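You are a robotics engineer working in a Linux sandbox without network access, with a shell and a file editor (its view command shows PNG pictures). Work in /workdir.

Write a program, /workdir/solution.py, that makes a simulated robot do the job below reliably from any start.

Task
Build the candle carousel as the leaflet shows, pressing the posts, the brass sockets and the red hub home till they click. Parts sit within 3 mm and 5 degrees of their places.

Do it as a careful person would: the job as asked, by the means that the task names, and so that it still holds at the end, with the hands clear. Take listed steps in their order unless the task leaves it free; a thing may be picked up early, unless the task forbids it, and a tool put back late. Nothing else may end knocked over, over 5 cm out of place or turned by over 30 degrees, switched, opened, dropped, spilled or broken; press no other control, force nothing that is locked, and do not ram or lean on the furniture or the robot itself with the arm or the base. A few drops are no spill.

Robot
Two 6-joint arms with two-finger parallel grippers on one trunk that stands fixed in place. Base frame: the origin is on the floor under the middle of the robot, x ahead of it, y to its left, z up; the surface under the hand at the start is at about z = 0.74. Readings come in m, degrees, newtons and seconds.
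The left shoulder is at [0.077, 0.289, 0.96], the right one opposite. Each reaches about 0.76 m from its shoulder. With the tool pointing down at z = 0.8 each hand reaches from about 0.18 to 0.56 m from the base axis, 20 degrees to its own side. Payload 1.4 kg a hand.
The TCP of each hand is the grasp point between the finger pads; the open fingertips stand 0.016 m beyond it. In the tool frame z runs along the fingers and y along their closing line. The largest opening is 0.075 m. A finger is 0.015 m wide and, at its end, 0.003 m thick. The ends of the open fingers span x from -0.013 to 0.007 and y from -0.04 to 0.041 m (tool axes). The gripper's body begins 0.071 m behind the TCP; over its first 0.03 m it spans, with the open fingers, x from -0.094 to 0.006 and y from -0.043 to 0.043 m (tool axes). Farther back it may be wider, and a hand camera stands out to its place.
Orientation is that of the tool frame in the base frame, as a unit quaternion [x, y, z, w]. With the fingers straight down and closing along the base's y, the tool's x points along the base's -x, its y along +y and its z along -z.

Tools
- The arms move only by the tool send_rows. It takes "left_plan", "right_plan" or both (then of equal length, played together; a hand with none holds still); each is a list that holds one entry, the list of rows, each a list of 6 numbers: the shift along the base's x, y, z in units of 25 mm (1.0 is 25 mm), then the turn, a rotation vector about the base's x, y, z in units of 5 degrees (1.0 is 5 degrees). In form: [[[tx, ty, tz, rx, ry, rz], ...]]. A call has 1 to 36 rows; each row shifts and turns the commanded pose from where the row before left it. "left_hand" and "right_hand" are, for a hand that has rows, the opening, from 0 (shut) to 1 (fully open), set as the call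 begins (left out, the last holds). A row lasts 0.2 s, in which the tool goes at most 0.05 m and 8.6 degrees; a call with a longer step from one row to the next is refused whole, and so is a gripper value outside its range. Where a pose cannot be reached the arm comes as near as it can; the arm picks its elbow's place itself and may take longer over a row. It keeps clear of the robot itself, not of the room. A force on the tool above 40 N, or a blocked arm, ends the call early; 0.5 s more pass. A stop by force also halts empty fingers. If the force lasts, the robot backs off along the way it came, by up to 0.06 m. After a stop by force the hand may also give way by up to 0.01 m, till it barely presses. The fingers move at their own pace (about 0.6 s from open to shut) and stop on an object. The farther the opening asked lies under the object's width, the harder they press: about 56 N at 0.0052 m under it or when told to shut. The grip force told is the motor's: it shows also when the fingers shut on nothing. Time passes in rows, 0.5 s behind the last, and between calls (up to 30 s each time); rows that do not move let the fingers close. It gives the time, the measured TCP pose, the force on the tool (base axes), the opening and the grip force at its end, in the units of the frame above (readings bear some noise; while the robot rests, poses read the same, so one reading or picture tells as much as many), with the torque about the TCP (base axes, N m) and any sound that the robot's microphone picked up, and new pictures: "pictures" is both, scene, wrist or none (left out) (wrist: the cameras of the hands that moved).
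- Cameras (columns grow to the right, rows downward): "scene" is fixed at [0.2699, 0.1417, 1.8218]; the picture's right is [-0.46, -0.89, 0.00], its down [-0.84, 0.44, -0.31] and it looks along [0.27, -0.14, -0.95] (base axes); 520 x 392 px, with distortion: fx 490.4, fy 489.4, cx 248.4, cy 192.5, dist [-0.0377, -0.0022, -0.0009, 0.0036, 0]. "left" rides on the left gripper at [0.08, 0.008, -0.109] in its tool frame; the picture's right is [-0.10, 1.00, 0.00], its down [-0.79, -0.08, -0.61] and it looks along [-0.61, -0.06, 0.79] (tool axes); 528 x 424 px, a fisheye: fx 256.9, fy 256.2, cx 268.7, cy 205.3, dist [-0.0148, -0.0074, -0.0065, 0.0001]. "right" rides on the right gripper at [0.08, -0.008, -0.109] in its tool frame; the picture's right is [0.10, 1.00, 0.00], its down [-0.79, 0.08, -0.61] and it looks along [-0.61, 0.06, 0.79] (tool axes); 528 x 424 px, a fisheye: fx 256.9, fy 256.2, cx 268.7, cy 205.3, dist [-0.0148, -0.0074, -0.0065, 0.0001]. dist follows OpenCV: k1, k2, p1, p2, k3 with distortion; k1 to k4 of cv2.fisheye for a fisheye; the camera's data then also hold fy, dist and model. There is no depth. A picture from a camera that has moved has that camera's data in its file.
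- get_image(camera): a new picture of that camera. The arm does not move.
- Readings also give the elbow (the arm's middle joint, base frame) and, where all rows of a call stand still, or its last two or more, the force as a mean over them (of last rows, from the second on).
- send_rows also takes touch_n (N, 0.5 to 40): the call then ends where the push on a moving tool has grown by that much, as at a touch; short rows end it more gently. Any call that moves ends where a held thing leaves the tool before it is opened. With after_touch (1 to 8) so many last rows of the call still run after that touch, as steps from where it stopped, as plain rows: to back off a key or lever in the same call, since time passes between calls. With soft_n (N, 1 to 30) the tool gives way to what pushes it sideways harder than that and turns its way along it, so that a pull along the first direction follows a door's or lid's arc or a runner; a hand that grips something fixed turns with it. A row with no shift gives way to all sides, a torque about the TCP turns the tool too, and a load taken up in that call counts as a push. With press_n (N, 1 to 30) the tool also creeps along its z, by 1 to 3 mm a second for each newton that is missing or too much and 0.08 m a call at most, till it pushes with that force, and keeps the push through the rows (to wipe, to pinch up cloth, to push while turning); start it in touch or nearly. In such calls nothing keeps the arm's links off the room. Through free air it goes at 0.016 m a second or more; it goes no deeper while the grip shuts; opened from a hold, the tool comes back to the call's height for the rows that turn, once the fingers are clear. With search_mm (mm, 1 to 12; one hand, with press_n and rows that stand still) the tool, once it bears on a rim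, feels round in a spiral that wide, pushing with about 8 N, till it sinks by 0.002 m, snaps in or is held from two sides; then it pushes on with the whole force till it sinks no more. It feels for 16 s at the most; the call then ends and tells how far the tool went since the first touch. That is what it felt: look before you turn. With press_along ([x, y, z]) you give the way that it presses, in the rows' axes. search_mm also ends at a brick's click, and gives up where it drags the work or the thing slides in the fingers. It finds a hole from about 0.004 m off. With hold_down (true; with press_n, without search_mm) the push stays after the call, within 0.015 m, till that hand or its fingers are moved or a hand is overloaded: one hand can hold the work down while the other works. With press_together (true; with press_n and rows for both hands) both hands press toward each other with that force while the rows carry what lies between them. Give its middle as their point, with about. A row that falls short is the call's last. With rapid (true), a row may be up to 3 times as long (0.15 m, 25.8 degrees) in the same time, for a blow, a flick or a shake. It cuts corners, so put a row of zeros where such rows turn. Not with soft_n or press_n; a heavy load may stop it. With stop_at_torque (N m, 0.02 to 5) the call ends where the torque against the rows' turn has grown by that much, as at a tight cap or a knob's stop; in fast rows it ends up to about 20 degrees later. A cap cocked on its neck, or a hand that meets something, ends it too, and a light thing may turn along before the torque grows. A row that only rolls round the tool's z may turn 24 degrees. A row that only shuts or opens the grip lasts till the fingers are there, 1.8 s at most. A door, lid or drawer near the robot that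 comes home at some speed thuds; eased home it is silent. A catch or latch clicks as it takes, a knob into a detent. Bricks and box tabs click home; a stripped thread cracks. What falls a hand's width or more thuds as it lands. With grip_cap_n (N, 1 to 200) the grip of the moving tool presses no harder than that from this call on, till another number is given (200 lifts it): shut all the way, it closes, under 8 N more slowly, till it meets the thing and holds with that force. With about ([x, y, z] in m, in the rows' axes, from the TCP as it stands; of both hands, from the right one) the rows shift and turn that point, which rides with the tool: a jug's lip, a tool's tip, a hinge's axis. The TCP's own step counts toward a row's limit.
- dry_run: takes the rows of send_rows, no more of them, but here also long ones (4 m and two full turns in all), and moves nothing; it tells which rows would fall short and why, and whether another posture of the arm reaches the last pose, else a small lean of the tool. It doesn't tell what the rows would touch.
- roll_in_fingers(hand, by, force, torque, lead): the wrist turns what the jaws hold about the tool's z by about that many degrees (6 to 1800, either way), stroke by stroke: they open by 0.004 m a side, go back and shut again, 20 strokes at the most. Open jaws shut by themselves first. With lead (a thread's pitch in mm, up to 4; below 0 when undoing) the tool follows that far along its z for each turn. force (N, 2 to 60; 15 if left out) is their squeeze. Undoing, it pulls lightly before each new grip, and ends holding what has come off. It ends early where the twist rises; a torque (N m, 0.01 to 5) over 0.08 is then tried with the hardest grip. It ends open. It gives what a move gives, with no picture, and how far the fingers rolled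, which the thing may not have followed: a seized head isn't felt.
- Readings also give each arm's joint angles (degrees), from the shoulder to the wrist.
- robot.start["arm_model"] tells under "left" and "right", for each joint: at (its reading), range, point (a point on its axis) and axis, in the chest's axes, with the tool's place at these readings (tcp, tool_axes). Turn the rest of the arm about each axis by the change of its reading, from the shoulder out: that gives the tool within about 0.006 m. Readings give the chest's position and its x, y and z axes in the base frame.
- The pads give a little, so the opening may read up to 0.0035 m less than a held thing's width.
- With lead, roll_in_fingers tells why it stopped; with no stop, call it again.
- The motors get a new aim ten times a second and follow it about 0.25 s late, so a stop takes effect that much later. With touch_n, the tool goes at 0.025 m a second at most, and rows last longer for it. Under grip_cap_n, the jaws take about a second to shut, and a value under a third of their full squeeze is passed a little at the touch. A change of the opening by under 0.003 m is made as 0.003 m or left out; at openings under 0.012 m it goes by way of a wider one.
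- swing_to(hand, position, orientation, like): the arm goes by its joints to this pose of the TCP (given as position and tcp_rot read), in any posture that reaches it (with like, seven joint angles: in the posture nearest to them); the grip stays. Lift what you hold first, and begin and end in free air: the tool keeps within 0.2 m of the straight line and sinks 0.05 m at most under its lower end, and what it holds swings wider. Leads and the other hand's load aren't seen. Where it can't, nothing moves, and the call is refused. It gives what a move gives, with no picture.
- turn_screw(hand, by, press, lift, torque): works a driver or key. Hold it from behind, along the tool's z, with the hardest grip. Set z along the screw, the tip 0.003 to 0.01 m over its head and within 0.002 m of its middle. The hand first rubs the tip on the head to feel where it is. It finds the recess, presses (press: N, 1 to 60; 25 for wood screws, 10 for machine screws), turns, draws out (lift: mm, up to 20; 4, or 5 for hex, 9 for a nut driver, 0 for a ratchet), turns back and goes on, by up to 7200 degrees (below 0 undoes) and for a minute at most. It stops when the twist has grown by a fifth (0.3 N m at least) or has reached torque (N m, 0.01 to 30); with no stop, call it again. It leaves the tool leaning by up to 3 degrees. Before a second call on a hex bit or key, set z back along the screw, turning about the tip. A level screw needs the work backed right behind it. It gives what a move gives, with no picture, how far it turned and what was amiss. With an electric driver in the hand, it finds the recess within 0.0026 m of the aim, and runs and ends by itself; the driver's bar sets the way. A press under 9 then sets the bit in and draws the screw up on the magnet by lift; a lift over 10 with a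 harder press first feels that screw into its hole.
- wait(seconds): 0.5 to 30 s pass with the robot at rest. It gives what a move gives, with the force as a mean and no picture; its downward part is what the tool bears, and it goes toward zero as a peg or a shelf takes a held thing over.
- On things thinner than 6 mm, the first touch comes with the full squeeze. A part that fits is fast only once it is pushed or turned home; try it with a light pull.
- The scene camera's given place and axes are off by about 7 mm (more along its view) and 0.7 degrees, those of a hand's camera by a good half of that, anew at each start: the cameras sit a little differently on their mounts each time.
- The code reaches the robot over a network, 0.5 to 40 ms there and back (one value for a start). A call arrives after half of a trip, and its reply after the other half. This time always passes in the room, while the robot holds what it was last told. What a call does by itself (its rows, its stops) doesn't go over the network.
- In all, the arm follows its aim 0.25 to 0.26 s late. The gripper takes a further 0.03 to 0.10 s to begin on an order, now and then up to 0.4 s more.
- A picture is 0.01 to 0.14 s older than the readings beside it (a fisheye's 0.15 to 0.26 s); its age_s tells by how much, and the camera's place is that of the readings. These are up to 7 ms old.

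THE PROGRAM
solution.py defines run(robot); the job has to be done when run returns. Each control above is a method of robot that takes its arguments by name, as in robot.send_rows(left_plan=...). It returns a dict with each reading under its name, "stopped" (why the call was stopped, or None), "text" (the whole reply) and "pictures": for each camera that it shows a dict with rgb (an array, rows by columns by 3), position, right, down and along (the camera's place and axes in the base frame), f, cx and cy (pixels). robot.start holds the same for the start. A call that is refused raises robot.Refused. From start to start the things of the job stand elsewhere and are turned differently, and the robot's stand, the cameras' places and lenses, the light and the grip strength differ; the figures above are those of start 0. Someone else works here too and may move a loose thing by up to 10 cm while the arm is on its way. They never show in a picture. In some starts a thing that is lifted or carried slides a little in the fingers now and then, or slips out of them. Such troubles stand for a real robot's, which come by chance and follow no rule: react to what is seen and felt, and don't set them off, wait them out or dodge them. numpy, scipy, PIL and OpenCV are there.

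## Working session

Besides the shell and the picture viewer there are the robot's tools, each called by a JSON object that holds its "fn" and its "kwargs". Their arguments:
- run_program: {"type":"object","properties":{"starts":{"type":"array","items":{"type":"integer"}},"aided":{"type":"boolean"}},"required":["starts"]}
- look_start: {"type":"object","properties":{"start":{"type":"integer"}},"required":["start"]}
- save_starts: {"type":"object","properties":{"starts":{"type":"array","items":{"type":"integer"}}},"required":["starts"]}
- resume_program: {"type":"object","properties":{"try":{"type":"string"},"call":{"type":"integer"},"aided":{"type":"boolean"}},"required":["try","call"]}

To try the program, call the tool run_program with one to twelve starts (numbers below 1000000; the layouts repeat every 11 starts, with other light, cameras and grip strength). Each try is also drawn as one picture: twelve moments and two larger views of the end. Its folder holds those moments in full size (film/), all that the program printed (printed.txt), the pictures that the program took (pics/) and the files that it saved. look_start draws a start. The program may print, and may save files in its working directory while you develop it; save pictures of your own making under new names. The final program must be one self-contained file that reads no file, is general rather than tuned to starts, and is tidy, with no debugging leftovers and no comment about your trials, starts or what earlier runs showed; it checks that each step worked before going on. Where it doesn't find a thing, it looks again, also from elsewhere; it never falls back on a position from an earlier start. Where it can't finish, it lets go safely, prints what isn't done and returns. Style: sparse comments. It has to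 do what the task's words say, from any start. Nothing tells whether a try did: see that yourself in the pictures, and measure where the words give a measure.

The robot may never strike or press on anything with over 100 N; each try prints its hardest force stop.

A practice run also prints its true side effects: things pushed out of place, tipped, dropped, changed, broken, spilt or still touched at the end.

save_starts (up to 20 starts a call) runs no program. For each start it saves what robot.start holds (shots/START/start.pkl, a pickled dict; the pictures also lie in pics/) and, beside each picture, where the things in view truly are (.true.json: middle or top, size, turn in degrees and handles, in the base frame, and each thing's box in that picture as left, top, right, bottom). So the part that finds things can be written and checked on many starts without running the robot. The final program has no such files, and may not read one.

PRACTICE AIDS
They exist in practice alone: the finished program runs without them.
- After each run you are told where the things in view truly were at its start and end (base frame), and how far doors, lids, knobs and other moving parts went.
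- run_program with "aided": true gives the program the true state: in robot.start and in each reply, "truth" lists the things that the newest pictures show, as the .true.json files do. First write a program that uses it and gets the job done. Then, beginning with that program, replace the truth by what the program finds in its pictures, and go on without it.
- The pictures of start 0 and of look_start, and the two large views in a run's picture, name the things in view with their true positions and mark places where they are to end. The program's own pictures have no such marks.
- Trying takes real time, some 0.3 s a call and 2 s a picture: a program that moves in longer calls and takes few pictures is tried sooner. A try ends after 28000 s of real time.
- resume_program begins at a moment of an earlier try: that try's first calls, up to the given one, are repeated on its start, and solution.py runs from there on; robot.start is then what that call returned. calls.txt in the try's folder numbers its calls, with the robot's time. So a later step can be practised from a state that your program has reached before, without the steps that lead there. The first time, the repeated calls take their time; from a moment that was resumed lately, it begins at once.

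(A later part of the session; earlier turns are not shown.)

```bash
cd /workdir && cat src/50_arm.py
```

```text
# ---------------------------------------------------------------- moving

class Trouble(Exception):
    """A step went otherwise than planned."""


class Blocked(Trouble):
    """The arm met more resistance than the robot allows."""


class NoWay(Trouble):
    """No free path was found; nothing has moved."""


DOWN = pose(turn=(0, np.pi, 0))
EASY = np.array([0, 30, 80, 40, 90, 0]) * DEG
SHOULDER = np.eye(6)[1]
FULL_WIDTH = 0.075
PAD = np.array([0, 0, 7 * MM])
ROOMY = 0.033


def tool_turn(yaw, pitch):
    """Fingers down, then leant forward by `pitch` toward the heading `yaw`; both may be arrays."""
    T = np.tile(np.eye(4), np.shape(yaw) + (1, 1))
    T[..., :3, :3] = Rotation.from_euler('ZY', np.stack([yaw, -np.asarray(pitch)], -1)).as_matrix()
    return T @ DOWN


class Arm(Hand):
    """Moves a hand in spite of its joints' friction and softness."""
    STIFFNESS = np.array([80, 80, 80, 10, 10, 10])
    # The lead that a sliding joint's command needs: when bare, for each N m of load, and against gravity.
    FRICTION = np.array([[0.36, 0.45, 0.67, 1.24, 1.12, 0.9], [0, 0.13, 0.08, 0.2, 0.2, 0.15],
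                         [0, -0.03, -0.03, -0.2, -0.25, -0.07]]) * DEG
    DRIFT = np.diag(spread(0.15, 0.15, 0.03, 0.03) ** 2)

    def __init__(self, world, side, robot):
        super().__init__(world, side, robot.start)
        self.robot, self.other = robot, None
        self.breakaway = np.array([[0, 0.2, 0.1, 0, 0, 0]] * 2) * DEG
        self.command, self.doubt = self.q.copy(), 50 * self.DRIFT
        self.clicked = self.gripping = False

    def friction(self, q):
        return self.FRICTION[0] + self.FRICTION[1] * np.abs(self.chain.weight(q))

    def idle(self, q):
        """The command under which the joints rest at q without strain."""
        return q + self.FRICTION[2] * self.chain.weight(q)

    def send(self, commands, **options):
        """Plays joint commands as rows, one row to each if it is near enough."""
        path = [self.command]
        for command in np.clip(commands, self.chain.low + 0.5 * DEG, self.chain.high - 0.5 * DEG):
            A, B = self.chain.forward(np.array([path[-1], command]))[0]
            count = int(max(norm(B[:3, 3] - A[:3, 3]) / 0.04, norm(turn_between(A, B)) / (7 * DEG))) + 1
            path += list(np.linspace(path[-1], command, count + 1)[1:])
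        T = self.chain.forward(np.array(path))[0]
        shifts = np.diff(T[:, :3, 3], axis=0)
        rows = np.c_[shifts / 0.025, turn_between(T[:-1], T[1:]) / (5 * DEG)].tolist()
        for first in range(0, len(rows), 36):
            reply = self.robot.send_rows(**{self.side + '_plan': [rows[first:first + 36]]}, **options)
            self.read(reply)
            self.other.read(reply)
            self.doubt = self.doubt + self.DRIFT
            self.clicked |= any(sound in str(reply.get('heard')) for sound in ('snap', 'click'))
            if reply['stopped']:
                self.command, self.doubt = self.q.copy(), 400 * self.DRIFT
                blocked = 'blocked' in reply['stopped'] or 'force' in reply['stopped']
                raise (Blocked if blocked else Trouble)(f"the {self.side} arm {reply['stopped']}")
            short = re.search(r'\(row (\d+): ([^;]*); short by ([\d.]+) m', reply['text'])
            if short:
                i = first + int(short[1]) - 1
                share = max(1 - float(short[3]) / (norm(shifts[i]) + 1e-6), 0)
                self.command, self.doubt = path[i] + share * (path[i + 1] - path[i]), 400 * self.DRIFT
                raise Blocked(f'the {self.side} arm fell short: {short[2]}')
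        self.command = path[-1]

    def reckon(self, way):
        """Joints that slid to rest this way tell where the robot's slowly drifting command really stands."""
        per_twist = np.linalg.inv(self.chain.jacobian(self.q))
        H = per_twist[way != 0]
        over = (self.idle(self.q) + way * self.friction(self.q) - self.command)[way != 0]
        gain = self.doubt @ H.T @ np.linalg.inv(H @ self.doubt @ H.T + (0.22 * DEG) ** 2 * np.eye(len(H)))
        self.command = self.command + per_twist @ gain @ np.clip(over, -1.2 * DEG, 1.2 * DEG)
        self.doubt = self.doubt - gain @ H @ self.doubt

    def follow(self, path, free=True, force=np.zeros(3)):
        """Runs through true postures, a row to each, leading every joint by its friction."""
        path = np.vstack([self.true_joints(), path])
        steps = np.diff(path, axis=0)
        way = np.sign(steps) * (np.abs(steps).sum(0) > 0.15 * DEG)
        readings = path[1:] - self.error(path[1:]) - self.world.x[self.scatter]
        commands = self.idle(readings) + way * (self.friction(readings) + self.LASH) + self.give(self.rates(PAD), force)
        self.send(np.vstack([commands, commands[-1]]))
        if free:
            self.reckon(way[-1] * (np.abs(steps[-4:].sum(0)) > 0.8 * DEG))

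    def swing(self, q, pace=1.0):
        """A straight move in joint space."""
        start = self.true_joints()
        T = self.chain.forward(np.linspace(start, q, 9))[0]
        length = norm(np.diff(T[:, :3, 3], axis=0), axis=1).sum() + 0.25 * norm(turn_between(T[:-1], T[1:]), axis=1).sum()
        seconds = max(length / 0.2, np.abs(q - start).max() / (25 * DEG))
        self.follow(start + (q - start) * eased(seconds / pace)[:, None])

    def line(self, goal, speed=0.06, **options):
        """A straight move of the tool, slowed where it asks much of the joints."""
        T, q = self.pose(), self.true_joints()
        shift, turn = goal[:3, 3] - T[:3, 3], turn_between(T, goal)
        length = max(norm(shift) + 0.15 * norm(turn), 0.25 * np.abs(self.chain.solve(goal, q)[0] - q).max())
        self.glide(np.array([shifted(pose(turn=turn * t) @ shifted(T, -T[:3, 3]), T[:3, 3] + shift * t)
                             for t in eased(length / speed)]), **options)

    def glide(self, poses, **options):
        path, reached = self.chain.solve(poses, self.true_joints())
        reached = np.cumprod(reached & (path[:, 2] > 12 * DEG)) > 0
        if reached.mean() < 0.5:
            raise Trouble(f'the {self.side} arm cannot reach that far')
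        self.follow(path[reached], **options)

    def nudge(self, change):
        """Moves the joints by fractions of a degree, with a short pulse past their friction."""
        way, before = np.sign(change), self.q
        size = np.abs(change + (way * self.LASH - self.play)) * (way != 0)
        size = np.minimum(size, 0.6 * DEG)
        which = ((way > 0).astype(int), np.arange(6))
        push = self.friction(before) + self.breakaway[which] + np.sqrt(5 * DEG * size)
        self.send(self.idle(before) + way * np.array([push, size, size]))
        moved = self.q - before
        lack = np.sqrt(5 * DEG * size) - np.sqrt(5 * DEG * np.maximum(moved * way, 0))
        self.breakaway[which] = np.clip(self.breakaway[which] + 0.3 * lack * (way != 0), -0.9 * DEG, 1.4 * DEG)
        self.reckon(np.sign(moved) * (way == 0) * (np.abs(moved) > 0.6 * DEG))

    def miss(self, goal, point):
        """The shift of a point of the tool, and the turn, that remain to the goal."""
        T = self.pose()
        return np.r_[apply(goal, point) - apply(T, point), turn_between(T, goal)]

    def rates(self, point):
        return self.chain.jacobian(self.true_joints(), apply(self.pose(), point))

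    def fall(self, point):
        """The shift and turn, for each metre of descent, when the shoulder alone lowers a point of the tool."""
        way = self.rates(point)[:, 1]
        return way / -way[2]

    def settle(self, goal, point, weights, within, falling=False):
        """Nudges a point of the tool onto its goal or, if `falling`, onto the line along which it will fall there."""
        for _ in range(7):
            miss, J = self.miss(goal, point), self.rates(point)
            used = np.arange(6) > (2 if falling else 0)
            if falling:
                miss, J = miss + self.fall(point) * miss[2], J + np.outer(self.fall(point), J[2])
            miss, J = miss * weights, J * weights[:, None]
            for _ in range(5):
                A = J * used
                change = np.linalg.solve(A.T @ A + 0.03 ** 2 * np.eye(6), A.T @ miss)
                effect = np.where(used, np.abs(change) * norm(J, axis=0), 1)
                if effect.min() > 0.3 * MM:
                    break
                used[effect.argmin()] = False
            if norm(J @ (change * used)) < within:
                return
            self.nudge(0.8 * change * used)

    def give(self, rates, force):
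        """How far the joint commands must lead for a point that moves at these rates to bear with a force."""
        return force @ rates[..., :3, :] * (1 / self.STIFFNESS + self.SAG)

    def dip(self, point, depth):
        """Lowers a point by the shoulder alone; the other joints stick, so that it keeps to its line."""
        lead = self.friction(self.q)[1] + 0.3 * DEG + depth / -self.rates(point)[2, 1] * np.r_[0, eased(depth / 0.012), 1]
        self.send(self.idle(self.q) + np.outer(lead, SHOULDER))

    def wiggle(self, point, down=4.0, sideways=1.5):
        """Bears down lightly while pushing round in a circle, to work a peg off a rim and into its hole."""
        friction, rates = self.friction(self.q), self.rates(point)
        lead = self.give(rates, -down * UP) + friction * SHOULDER
        rows = [0.5 * lead * SHOULDER, lead * [1, 1, 0.5, 0.3, 0.3, 0.3], lead]
        for angle in np.arange(1, 13) * 55 * DEG:
            push = self.give(rates, sideways * np.array([np.cos(angle), np.sin(angle), 0]))
            rows.append(lead + push + np.clip(3 * push, -friction, friction) * [0, 0, 0, 1, 1, 0])
        self.send(self.idle(self.q) + np.array(rows + [lead, 0.5 * lead, 0.3 * friction * SHOULDER]))

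    def push(self, point, force):
        """One stroke: bears straight down at a point of the tool and eases off again. True if something clicked."""
        rest, rates = self.idle(self.q), self.rates(point)
        give = self.give(rates, -force * UP)
        rows = int(np.clip(norm(rates[:3] @ give) / 0.014, 3, 21))
        share = np.r_[np.linspace(0, 1, rows + 1)[1:], 1, 1, np.linspace(1, 0, rows // 2 + 2)[1:]]
        try:
            self.send(rest + give * share[:, None])
        except Blocked:
            self.send(np.linspace(self.command, rest, 5)[1:])
        note('push', force, self.pose()[:3, 3] * 1000, self.clicked)
        return self.clicked

    def set_width(self, width):
        self.send(self.idle(self.q)[None])
        self.gripping = width == 0
        self.send(self.command[None], **{self.side + '_hand': float(np.clip(width / FULL_WIDTH, 0, 1))})

    def reach(self, q):
        """How far the joints are from the ends of their useful ranges."""
        low = np.maximum(self.chain.low, np.array([-90, -90, 18, -90, 15, -180]) * DEG)
        high = np.minimum(self.chain.high, np.array([90, 180, 152, 90, 165, 180]) * DEG)
        return np.minimum(q - low, high - q).min(-1)

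    def posture(self, targets):
        """Postures for tool poses, and the reach that each has to spare."""
        bearing = np.arctan2(*(targets[..., :2, 3] - self.chain.points[0, :2]).T[::-1])
        q, reached = self.chain.solve(targets, EASY - np.eye(6)[0] * np.asarray(bearing)[..., None])
        return q, np.where(reached, self.reach(q), -1)

    def clearance(self, q, width=None, cap=0.03, floor=TABLE):
        """The least gap, up to `cap`, between the arm with its load and all else, for a stack of postures."""
        T = self.chain.forward(q)[0]
        width = self.width if width is None else width
        carried = [(self, np.eye(4))] + [(f, pose((0, s * width / 2, 0))) for f, s in zip(self.fingers, (-1, 1))]
        carried += [(b, b.local()) for b in self.world.bodies if b.parent is self and b.kind in KINDS and b.known]
        things = [(s, b.pose()) for b in self.world.bodies if b.present() and not b.rides_on(self) for s in b.solids if s.hides]
        middles, sizes = np.array([apply(B, s.middle) for s, B in things]), np.array([s.size for s, _ in things])
        other_balls, other_radii = self.other.links(self.other.true_joints())
        other_radii = other_radii - (not self.other.known)
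        balls, radii = self.links(q)
        gap = np.minimum(cap, (norm(balls[:, :, None] - other_balls, axis=-1) - radii[:, None] - other_radii).min((1, 2)))
        gap = np.minimum(gap, (balls[..., 2] - radii).min(1) - floor)
        near = norm(balls[:, :, None] - middles, axis=-1).min((0, 1)) < sizes + 0.05 + cap
        for solid, B in [t for t, n in zip(things, near) if n]:
            gap = np.minimum(gap, (solid.distance(apply(inverse(B), balls)) - radii).min(1))
        for body, local in carried:
            for solid in body.solids:
                if not solid.hides:
                    continue
                S = T @ local
                middle, points = apply(S, solid.middle[None]), apply(S, solid.balls[:, :3])
                gap = np.minimum(gap, points[..., 2].min(1) - floor + (4 * MM if body.kind == 'finger' else 0))
                gap = np.minimum(gap, (solid.distance(apply(inverse(S), other_balls)) - other_radii).min(1))
                near = norm(middle - middles, axis=-1) - sizes - solid.size < gap[:, None]
                for j in np.flatnonzero(near.any(0)):
                    k, (other, B) = np.flatnonzero(near[:, j]), things[j]
                    k = k[other.distance(apply(inverse(B), middle[k, 0])) - solid.size < gap[k]]
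                    if len(k):
                        there = other.distance(apply(inverse(B), points[k])) - solid.balls[:, 3]
                        back = solid.distance(apply(inverse(S[k]) @ B, other.balls[:, :3])) - other.balls[:, 3]
                        gap[k] = np.minimum(gap[k], np.minimum(there.min(1), back.min(1)))
        return gap

    def room(self, *args, **options):
        """The clearance once the other arm is out of the way."""
        with left_out(self.other):
            return self.clearance(*args, **options)

    def crowded(self, q):
        """Whether the other arm is in the way of any of these postures."""
        rest = [b for b in self.world.bodies if not b.rides_on(self) and not b.rides_on(self.other)]
        with left_out(*rest):
            return self.clearance(q, floor=0).min() < 0.029

    def way_out(self, q, gauge):
        """The posture that ends the best straight line from a tight posture into the open."""
        T, start = self.chain.forward(q)[0], gauge(q[None], cap=0.04)[0]
        back = -unit((T[:3, 2] + 0.3 * unit(T[:3, 3] - self.chain.points[0])) * [1, 1, 0])
        ways = unit(np.array([up * UP + away * back + aside * np.cross(UP, back) for up in (0, 0.4, 1)
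                              for away in (-0.4, 0, 0.4, 1) for aside in (-0.5, 0, 0.5) if up or away or aside]))
        paths, costs, options = np.tile(q, (len(ways), 1)), np.zeros(len(ways)), [(10 * max(ROOMY - start, 0), q)]
        for distance in np.r_[0.004, np.arange(0.01, 0.16, 0.01)] if start < ROOMY else ():
            paths, reached = self.chain.solve(shifted(np.tile(T, (len(ways), 1, 1)), ways * distance), paths, 6)
            gaps = gauge(paths, cap=0.04)
            costs = costs + 0.002 + 0.25 * np.maximum(ROOMY - gaps, 0) + 20 * np.maximum(start - 0.5 * MM - gaps, 0)
            k = np.flatnonzero(reached & (self.reach(paths) > min(self.reach(q), 2 * DEG) - DEG))
            options += zip(costs[k] + 10 * np.maximum(ROOMY - gaps[k], 0), paths[k])
            k = k[costs[k] < min(cost for cost, _ in options)]
            ways, paths, costs = ways[k], paths[k], costs[k]
            if not len(k):
                break
        return min(options, key=lambda option: option[0])[1]

    def withdraw(self):
        """Leaves a tight spot; straight up at first if the hand or its load touches something."""
        q = self.true_joints()
        if self.clearance(q[None])[0] < MM:
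            poses = np.array([shifted(self.pose(), UP * rise) for rise in np.arange(0.01, 0.07, 0.01)])
            self.line(poses[self.clearance(self.chain.solve(poses, q)[0], cap=0.003).argmax()], 0.03, free=False)
        goal = self.chain.forward(self.way_out(self.true_joints(), self.clearance))[0]
        if norm(self.miss(goal, PAD)[:3]) > 2 * MM:
            note('withdraw', self.miss(goal, PAD)[:3] * 1000)
            self.line(goal)

    def waypoints(self, ends, count):
        """Roomy postures above and behind the two ends of a way."""
        T = self.chain.forward(ends)[0][np.arange(count) % 2]
        back = unit((T[:, :3, 3] - self.chain.points[0]) * [1, 1, 0] + 0.6 * T[:, :3, 2] * [1, 1, 0])
        size = RANDOM.uniform(0.1, 1, (count, 1)) ** 0.5
        shift = RANDOM.uniform(0, 0.26, (count, 1)) * UP - RANDOM.uniform(0, 0.24, (count, 1)) * back
        q = self.chain.solve(shifted(T, size * (shift + RANDOM.normal(0, 0.025, (count, 3)))), ends[np.arange(count) % 2], 8)[0]
        q += (ends.mean(0) - q) * np.clip(RANDOM.normal(0, 0.5, (count, 1)), 0, 1) * [1, 0, 0, 0, 1, 1] * size
        q = np.clip(q, self.chain.low + 4 * DEG, np.minimum(self.chain.high - 4 * DEG, 148 * DEG))
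        return q[(self.clearance(q) > 0.027) & (self.chain.forward(q)[0][:, 0, 3] > 0.2)]

    def travel(self, goal):
        """Goes to a posture by the shortest roomy way."""
        self.withdraw()
        nodes = np.array([self.true_joints(), goal])
        tight, ends, lacks = self.clearance(nodes), self.chain.forward(nodes)[0][:, :3, 3], {}

        def lack(i, j):
            if (i, j) not in lacks:
                q = np.linspace(nodes[i], nodes[j], int(np.abs(nodes[j] - nodes[i]).max() / (1.5 * DEG)) + 4)
                away = norm(self.chain.forward(q)[0][:, None, :3, 3] - ends, axis=-1)
                wanted = np.minimum((tight + 0.15 * away).min(1) - 3 * MM, 0.026)
                lacks[i, j] = ((wanted - self.clearance(q)) / np.maximum(wanted, 2 * MM)).max()
            return lacks[i, j]

        for count, allowed in ((0, 0), (24, 0), (24, 0.15), (30, 0.3), (40, 0.5), (60, 0.7)):
            if count:
                nodes = np.vstack([nodes, self.waypoints(nodes[:2], count)])
            cost = 0.25 + norm((nodes[:, None] - nodes) * [1, 1, 0.8, 0.5, 0.4, 0.2], axis=-1)
            for i, j in [edge for edge, value in lacks.items() if value > allowed]:
                cost[i, j] = cost[j, i] = 0
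            for _ in range(60):
                previous, route = dijkstra(cost, indices=0, return_predecessors=True)[1], [1]
                while previous[route[0]] >= 0:
                    route.insert(0, previous[route[0]])
                if route[0] != 0:
                    break
                blocked = next(((i, j) for i, j in zip(route, route[1:]) if lack(*sorted((i, j))) > allowed), None)
                if blocked is None:
                    note('route', len(route), allowed, len(lacks))
                    for i in route[1:]:
                        self.swing(nodes[i], 1 - allowed)
                    return
                cost[blocked] = cost[blocked[::-1]] = 0
                for i in set(blocked) - {0, 1}:
                    cost[i] += 0.12 * (cost[i] > 0)
        raise NoWay(f'the {self.side} arm finds no free way')


def eased(seconds):
    t = np.linspace(0, 1, max(int(np.ceil(seconds / 0.2 * 1.25)), 2) + 1)[1:]
    return 0.5 * t + 0.5 * t * t * (3 - 2 * t)
```

```bash
cd /workdir && cat src/60_bench.py
```

```text
# ---------------------------------------------------------------- the bench

class Kind:
    """How a part is gripped and fitted; lengths in mm along the part's axis."""

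    def __init__(self, side, width, grips, tip, gates, press=False, turns=None, lever=0):
        self.side, self.width, self.grips, self.tip = side, width * MM, grips, tip * MM
        self.gates, self.depth = np.array(gates) * MM, gates[0] * MM
        self.press, self.turns, self.lever = press, turns, lever * MM
        self.opening = min(self.width + 0.016, FULL_WIDTH)


KINDS = {
    'pin': Kind('right', 5, [(0, 0, 17, 0)], 0, [0]),
    'post': Kind('right', 15, [(0, 0, z, 0) for z in (75, 90)], -13.3, [13.3], press=True),
    'turntable': Kind('left', 7, [(0, 0, z, 0) for z in (80, 95, 110)], 0, [23]),
    'tree': Kind('right', 23.8, [(0, 0, 14.5, 0)], -7.5, [7.5]),
    'bar': Kind('right', 26, [(0, y, 11.5, 90) for y in (-30, -15)], 0, [44, 16.2], turns=(0, 180), lever=78),
    'socket': Kind('right', 20.8, [(0, 0, 18, 0)], -10.6, [10.6], press=True),
    'candle': Kind('right', 14, [(0, 0, z, 0) for z in (40, 50)], 0, [15]),
    'hub': Kind('left', 58, [(0, 0, 13, 0)], 0, [16], press=True),
    'vane': Kind('left', 10, [(x, 0, 12, 0) for x in (14, 8)], -17, [17], turns=(0,), lever=15),
}
WORK_AREA = {'base': (0.3, 0.66, -0.22, 0.14), 'tray': (0.4, 0.7, -0.52, -0.18), 'rack': (0.18, 0.55, 0.08, 0.42),
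             'turntable': (0.38, 0.72, 0.0, 0.36), 'hub': (0.36, 0.7, 0.12, 0.47), 'bar': (0.24, 0.56, -0.48, -0.1)}
SEARCH_TURNS = {'tray': np.arange(-42, 43, 3), 'rack': np.arange(-51, 52, 3), 'bar': np.arange(-90, 90, 5)}
HOLE_PERIOD = {'base': 360, 'turntable': 120, 'hub': 60}
VIEWS = [('right', 0.33, -0.25, 10, 25), ('left', 0.33, 0.25, -10, 25), ('right', 0.43, -0.36, -10, 25),
         ('left', 0.43, 0.27, 10, 25), ('right', 0.40, -0.13, 40, 15), ('left', 0.40, 0.14, -40, 15),
         ('right', 0.28, -0.36, -25, 5), ('left', 0.27, 0.32, 25, 5)]
SLIDE = np.array([1.5 * MM, 0.25 * MM, 1.5 * MM, 0.6 * DEG, 2 * DEG, 0.6 * DEG])
U = np.array([1e3, 1e3, 1e3, 57.3, 57.3, 57.3])


def note(*words):
    pass


class Bench:
    """The arms, the cameras and the kit, and the looking that keeps them known."""

    def __init__(self, robot):
        self.robot, world, shapes = robot, World(), kit_shapes()
        self.world, self.shares = world, {}
        self.arms = {side: Arm(world, side, robot) for side in ('left', 'right')}
        self.arms['left'].other, self.arms['right'].other = self.arms['right'], self.arms['left']
        scene = Body(world, 'camera', (), None, camera_pose(robot.start['pictures']['scene']), spread(6, 10, 0.7, 0.7))
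        self.cameras = {'scene': scene, **{side: arm.camera for side, arm in self.arms.items()}}
        self.table = Body(world, 'table', (), None, pose((0.5, 0, TABLE)), spread(0, 1.5, 0.1, 0))
        Body(world, 'trunk', [box(None, (100, 172), (-520, 520), (740, 835))])
        self.fence = Body(world, 'fence', [box(None, (700, 900), (-700, 600), (740, 1020)),
                                           box(None, (400, 900), (-900, -545), (740, 835))])
        self.things = {kind: Body(world, kind, shapes[kind], self.table, sd=np.zeros(6)) for kind in WORK_AREA}
        self.missing = list(self.things.values())
        for thing in self.missing:
            thing.known = False
        self.base, self.turntable, self.hub = (self.things[k] for k in ('base', 'turntable', 'hub'))
        self.pin = Body(world, 'pin', shapes['pin'], self.base, place(z=26), np.zeros(6))
        self.stock = {kind: [Body(world, kind, shapes[kind], self.things['tray'], place(*p), spread(0.4, 0.3, 0.7, 0))
                             for p in places] for kind, places in TRAY_PLACES.items()}
        self.stock['vane'] = [Body(world, 'vane', shapes['vane'], self.things['rack'],
                                   place(*p) @ pose(turn=(0, 2 * DEG, 0)), spread(0.4, 0.3, 0.7, 1)) for p in RACK_PLACES]

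    def level(self, T):
        """The pose on the table, in the table's frame, that lies under T."""
        T = inverse(self.table.pose()) @ T
        return pose((*T[:2, 3], 0), UP * heading(T[:3, 0]))

    def root(self, body):
        while body.parent is not self.table and body.parent not in self.arms.values():
            body = body.parent
        return body

    def slide(self, part, scale=1.0):
        """Allows for a held part's having slid between the pads."""
        part.loosen(SLIDE * scale, inverse(part.local()) @ pose(PAD))

    def shot(self, name):
        return Shot(self.cameras[name], self.robot.get_image(camera=name)['pictures'][name])

    def fit(self, shot, bodies):
        """Matches a group. Gives the share of its outlines that was found (None if out of view) and each body's."""
        saved, shares, quality = self.world.save(), {}, None
        while bodies:
            result = shot.match(bodies)
            note('fit', shot, bodies, result)
            shares.update({b: share for b, (share, count) in zip(bodies, result) if count > 10})
            total = sum(count for _, count in result)
            if quality is None and total > 12:
                quality = sum(share * count for share, count in result) / total - 0.05 * max(shot.surprise - 6, 0)
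            bad = [b for b in bodies if shares.get(b, 1) < 0.35]
            if total > 12 and quality >= 0.35 and not bad:
                break
            self.world.restore(saved)
            if total <= 12 or quality < 0.35:
                break
            bodies = [b for b in bodies if b not in bad]
        return quality, shares

    def mishaps(self, shot, thing, quality, shares):
        """Sets the state, turn by turn, to what may have befallen a thing."""
        rotor = self.turntable
        if thing.parent is not self.table:
            self.slide(thing, np.array([3, 1, 3, 1, 4, 1]))
            yield
            for angle in (15, -15, 30, -30, 50, -50) if quality < 0.55 else ():
                thing.put(thing.parent, pose(PAD, (0, angle * DEG, 0)) @ pose(-PAD) @ thing.local(), np.zeros(6))
                self.slide(thing, np.array([3, 2, 3, 2, 4, 2]))
                yield
            return
        thing.loosen(spread(7, 0, 0, 3))
        if rotor.parent is thing:
            rotor.loosen(spread(0, 0, 0, 8))
        yield
        if rotor.parent is thing and any(share < 0.5 for body, share in shares.items() if body.rides_on(rotor)):
            shot.match([b for b in thing.group() if not b.rides_on(rotor)])
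            turn = shot.best_turn(self.hub if self.hub.parent is rotor else rotor, 360)[0]
            rotor.put(thing, rotor.local() @ place(yaw=turn), spread(0.3, 0.3, 0.5, 4))
            yield

    def track(self, shot, thing):
        """Follows a thing, also if it has shifted. Gives the share of it that was seen, or None if it is out of view."""
        def merit(quality, shares):
            return (quality or 0) + 0.2 * min(shares.values(), default=0)

        before = self.world.save()
        best = self.fit(shot, thing.group())
        if best[0] is not None and merit(*best) < 0.76:
            state = self.world.save()
            self.world.restore(before)
            for _ in self.mishaps(shot, thing, *best):
                other = self.fit(shot, thing.group())
                if merit(*other) > max(merit(*best) + 0.1, 0.55):
                    note('shifted', thing.kind, best[0], other[0])
                    best, state = other, self.world.save()
                self.world.restore(before)
                if merit(*best) > 0.76:
                    break
            self.world.restore(state)
        if best[0] is not None and best[0] < 0.45 and thing.parent is self.table:
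            found = self.find(shot, thing)
            if found:
                return found
        self.shares.update(best[1])
        return best[0]

    def find(self, shot, thing):
        """Seeks a thing where such things stand, or around where it last stood."""
        saved, last = self.world.save(), thing.pose()
        region, turns = WORK_AREA[thing.kind], SEARCH_TURNS.get(thing.kind, [0])
        if thing.known:
            region = last[[0, 0, 1, 1], 3] + [-0.14, 0.14, -0.14, 0.14]
            turns = [heading(last[:3, 0]) / DEG] if thing.kind in HOLE_PERIOD else turns
        for score, T in shot.candidates(thing, pose(UP * TABLE), region, turns):
            if score < 0.35:
                break
            thing.put(self.table, self.level(T), spread(6, 0.2, 0.1, 4))
            if thing.kind in HOLE_PERIOD and len(thing.group()) <= 2:
                shot.match([thing])
                turn, dark = shot.best_turn(thing, HOLE_PERIOD[thing.kind])
                T = thing.pose() @ place(yaw=turn)
                self.world.restore(saved)
                note('holes', thing.kind, turn, dark)
                if dark < 0.4:
                    continue
                thing.put(self.table, self.level(T), spread(6, 0.2, 0.1, 4))
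            quality, shares = self.fit(shot, thing.group())
            note('find', thing.kind, score, T[:3, 3], quality, list(shares.values()))
            if (quality or 0) > 0.6 and shares.get(thing, 1) > 0.5 and np.median(list(shares.values())) > 0.5:
                self.shares.update(shares)
                self.missing = [t for t in self.missing if t is not thing]
                return quality
            self.world.restore(saved)

    def look(self, name, *wanted):
        """Takes a picture and matches the wanted bodies in it; `shares` then tells how well each was seen."""
        shot, self.shares = self.shot(name), {}
        for root in dict.fromkeys(self.root(b) for b in wanted):
            before = root.pose()
            quality = self.track(shot, root)
            if quality is not None and quality < 0.35 and (root.parent is self.table or root.parent.side == name):
                self.missing += [root] * (root.parent is self.table)
                raise Trouble(f'the {root.kind} is not where it was')
            if root.parent is self.table and norm(root.pose()[:3, 3] - before[:3, 3]) > 0.015:
                root.loosen(spread(10, 0, 0, 3))
                raise Trouble(f'the {root.kind} has moved')

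    def scan(self, name):
        """Follows all things on the table in one picture, and seeks the missing ones."""
        shot, self.shares = self.shot(name), {}
        for thing in sorted(self.things.values(), key=lambda t: t in self.missing):
            if thing in self.missing:
                if thing.known or name == 'scene' or np.mean(WORK_AREA[thing.kind][2:]) * (1 - 2 * (name == 'right')) > -0.08:
                    self.find(shot, thing)
            elif thing.parent is self.table:
                self.track(shot, thing)

    def survey(self, least=0):
        """Looks over the table from above until all that stands on it is known."""
        for i, (side, x, y, yaw, pitch) in enumerate(VIEWS):
            if i >= least and not self.missing:
                return
            arm = self.arms[side]
            q, reach = arm.posture(np.array([shifted(tool_turn(yaw * DEG, pitch * DEG), (x, y, z)) for z in (0.96, 1, 1.04)]))
            q = q[(reach > 0) & (arm.room(q, cap=0.08) > (0.07 if self.missing and not least else ROOMY))]
            if len(q):
                self.go(arm, q[:1])
                self.scan(side)
        if self.missing:
            for arm in self.arms.values():
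                self.park(arm)
            self.scan('scene')
        if self.missing:
            raise Trouble('not found: ' + ', '.join(t.kind for t in self.missing))

    def park(self, arm):
        way = 1 if arm.side == 'left' else -1
        q = arm.posture(shifted(tool_turn(way * 0.5, 0.1), (0.24, way * 0.43, 0.98)))[0]
        if np.abs(q - arm.true_joints()).max() > 0.1:
            arm.travel(q)

    def go(self, arm, postures):
        """Travels to the first of these postures, with the other arm clear of them all."""
        if arm.crowded(postures):
            self.park(arm.other)
        try:
            arm.travel(postures[0])
        except NoWay:
            self.park(arm.other)
            arm.travel(postures[0])

    def watch(self, arm, marks, part, postures):
        """Sets the idle arm's camera to see the marks across the working camera's line of sight.

        It keeps clear of the working arm's coming postures, the last of which is the one to be watched."""
        n, middle, worker, mount = 2500, marks.mean(0), arm.other, arm.camera.local()
        T = tool_turn(heading(middle - arm.chain.points[0]) + RANDOM.uniform(-1.3, 1.3, n), RANDOM.uniform(0.1, 1.35, n))
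        ray = unit(np.c_[RANDOM.uniform(-0.55, 0.1, n), RANDOM.uniform(-0.9, 0.9, n), np.ones(n)])
        T[:, :3, 3] = middle - (T[:, :3, :3] @ (mount[:3, 3] + ray * RANDOM.uniform(0.15, 0.34, (n, 1)))[..., None])[..., 0]
        T[0] = arm.pose()
        eyes = (T @ mount)[:, :3, 3]
        sight = unit(middle - eyes)
        own_sight = unit(middle - (worker.chain.forward(postures[-1])[0] @ worker.camera.local())[:3, 3])
        merit = norm(np.cross(sight, own_sight), axis=1) / (norm(middle - eyes, axis=1) + 0.1)
        uv, seen = project(self.robot.start['pictures'][arm.side], apply(inverse(T @ mount), marks))
        merit *= ramp(-sight[:, 2], 0.05, 0.3) * ramp(-sight[:, 2], 0.95, 0.5) * seen.all(1)
        merit *= ramp(norm(uv.mean(1) - [265, 190], axis=1), 330, 120) * ramp(uv[..., 1].min(1), 20, 70)
        merit[0] *= 1.25
        order = np.argsort(-merit)[:1200]
        q, reach = arm.posture(T[order])
        order, q = order[reach > 6 * DEG][:400], q[reach > 6 * DEG][:400]
        now = worker.q
        for posture in postures:
            worker.q = posture - worker.error(posture)
            free = arm.clearance(q, cap=0.04) > np.where(order, 0.036, 0.031) if len(q) else []
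            order, q = order[free], q[free]
        with left_out(arm, part):
            hidden = np.array([trace(self.world, worker.camera, eyes[i], marks)[0].mean() for i in order[:60]])
        worker.q = now
        merit = merit[order[:60]] * (1 - hidden) ** 2
        note('watch', merit.max() if len(merit) else None, len(q), len(merit) and order[merit.argmax()])
        for i in np.argsort(-merit)[:3]:
            with suppress(NoWay):
                if order[i]:
                    arm.travel(q[i])
                return True
        self.park(arm)
        return False
```

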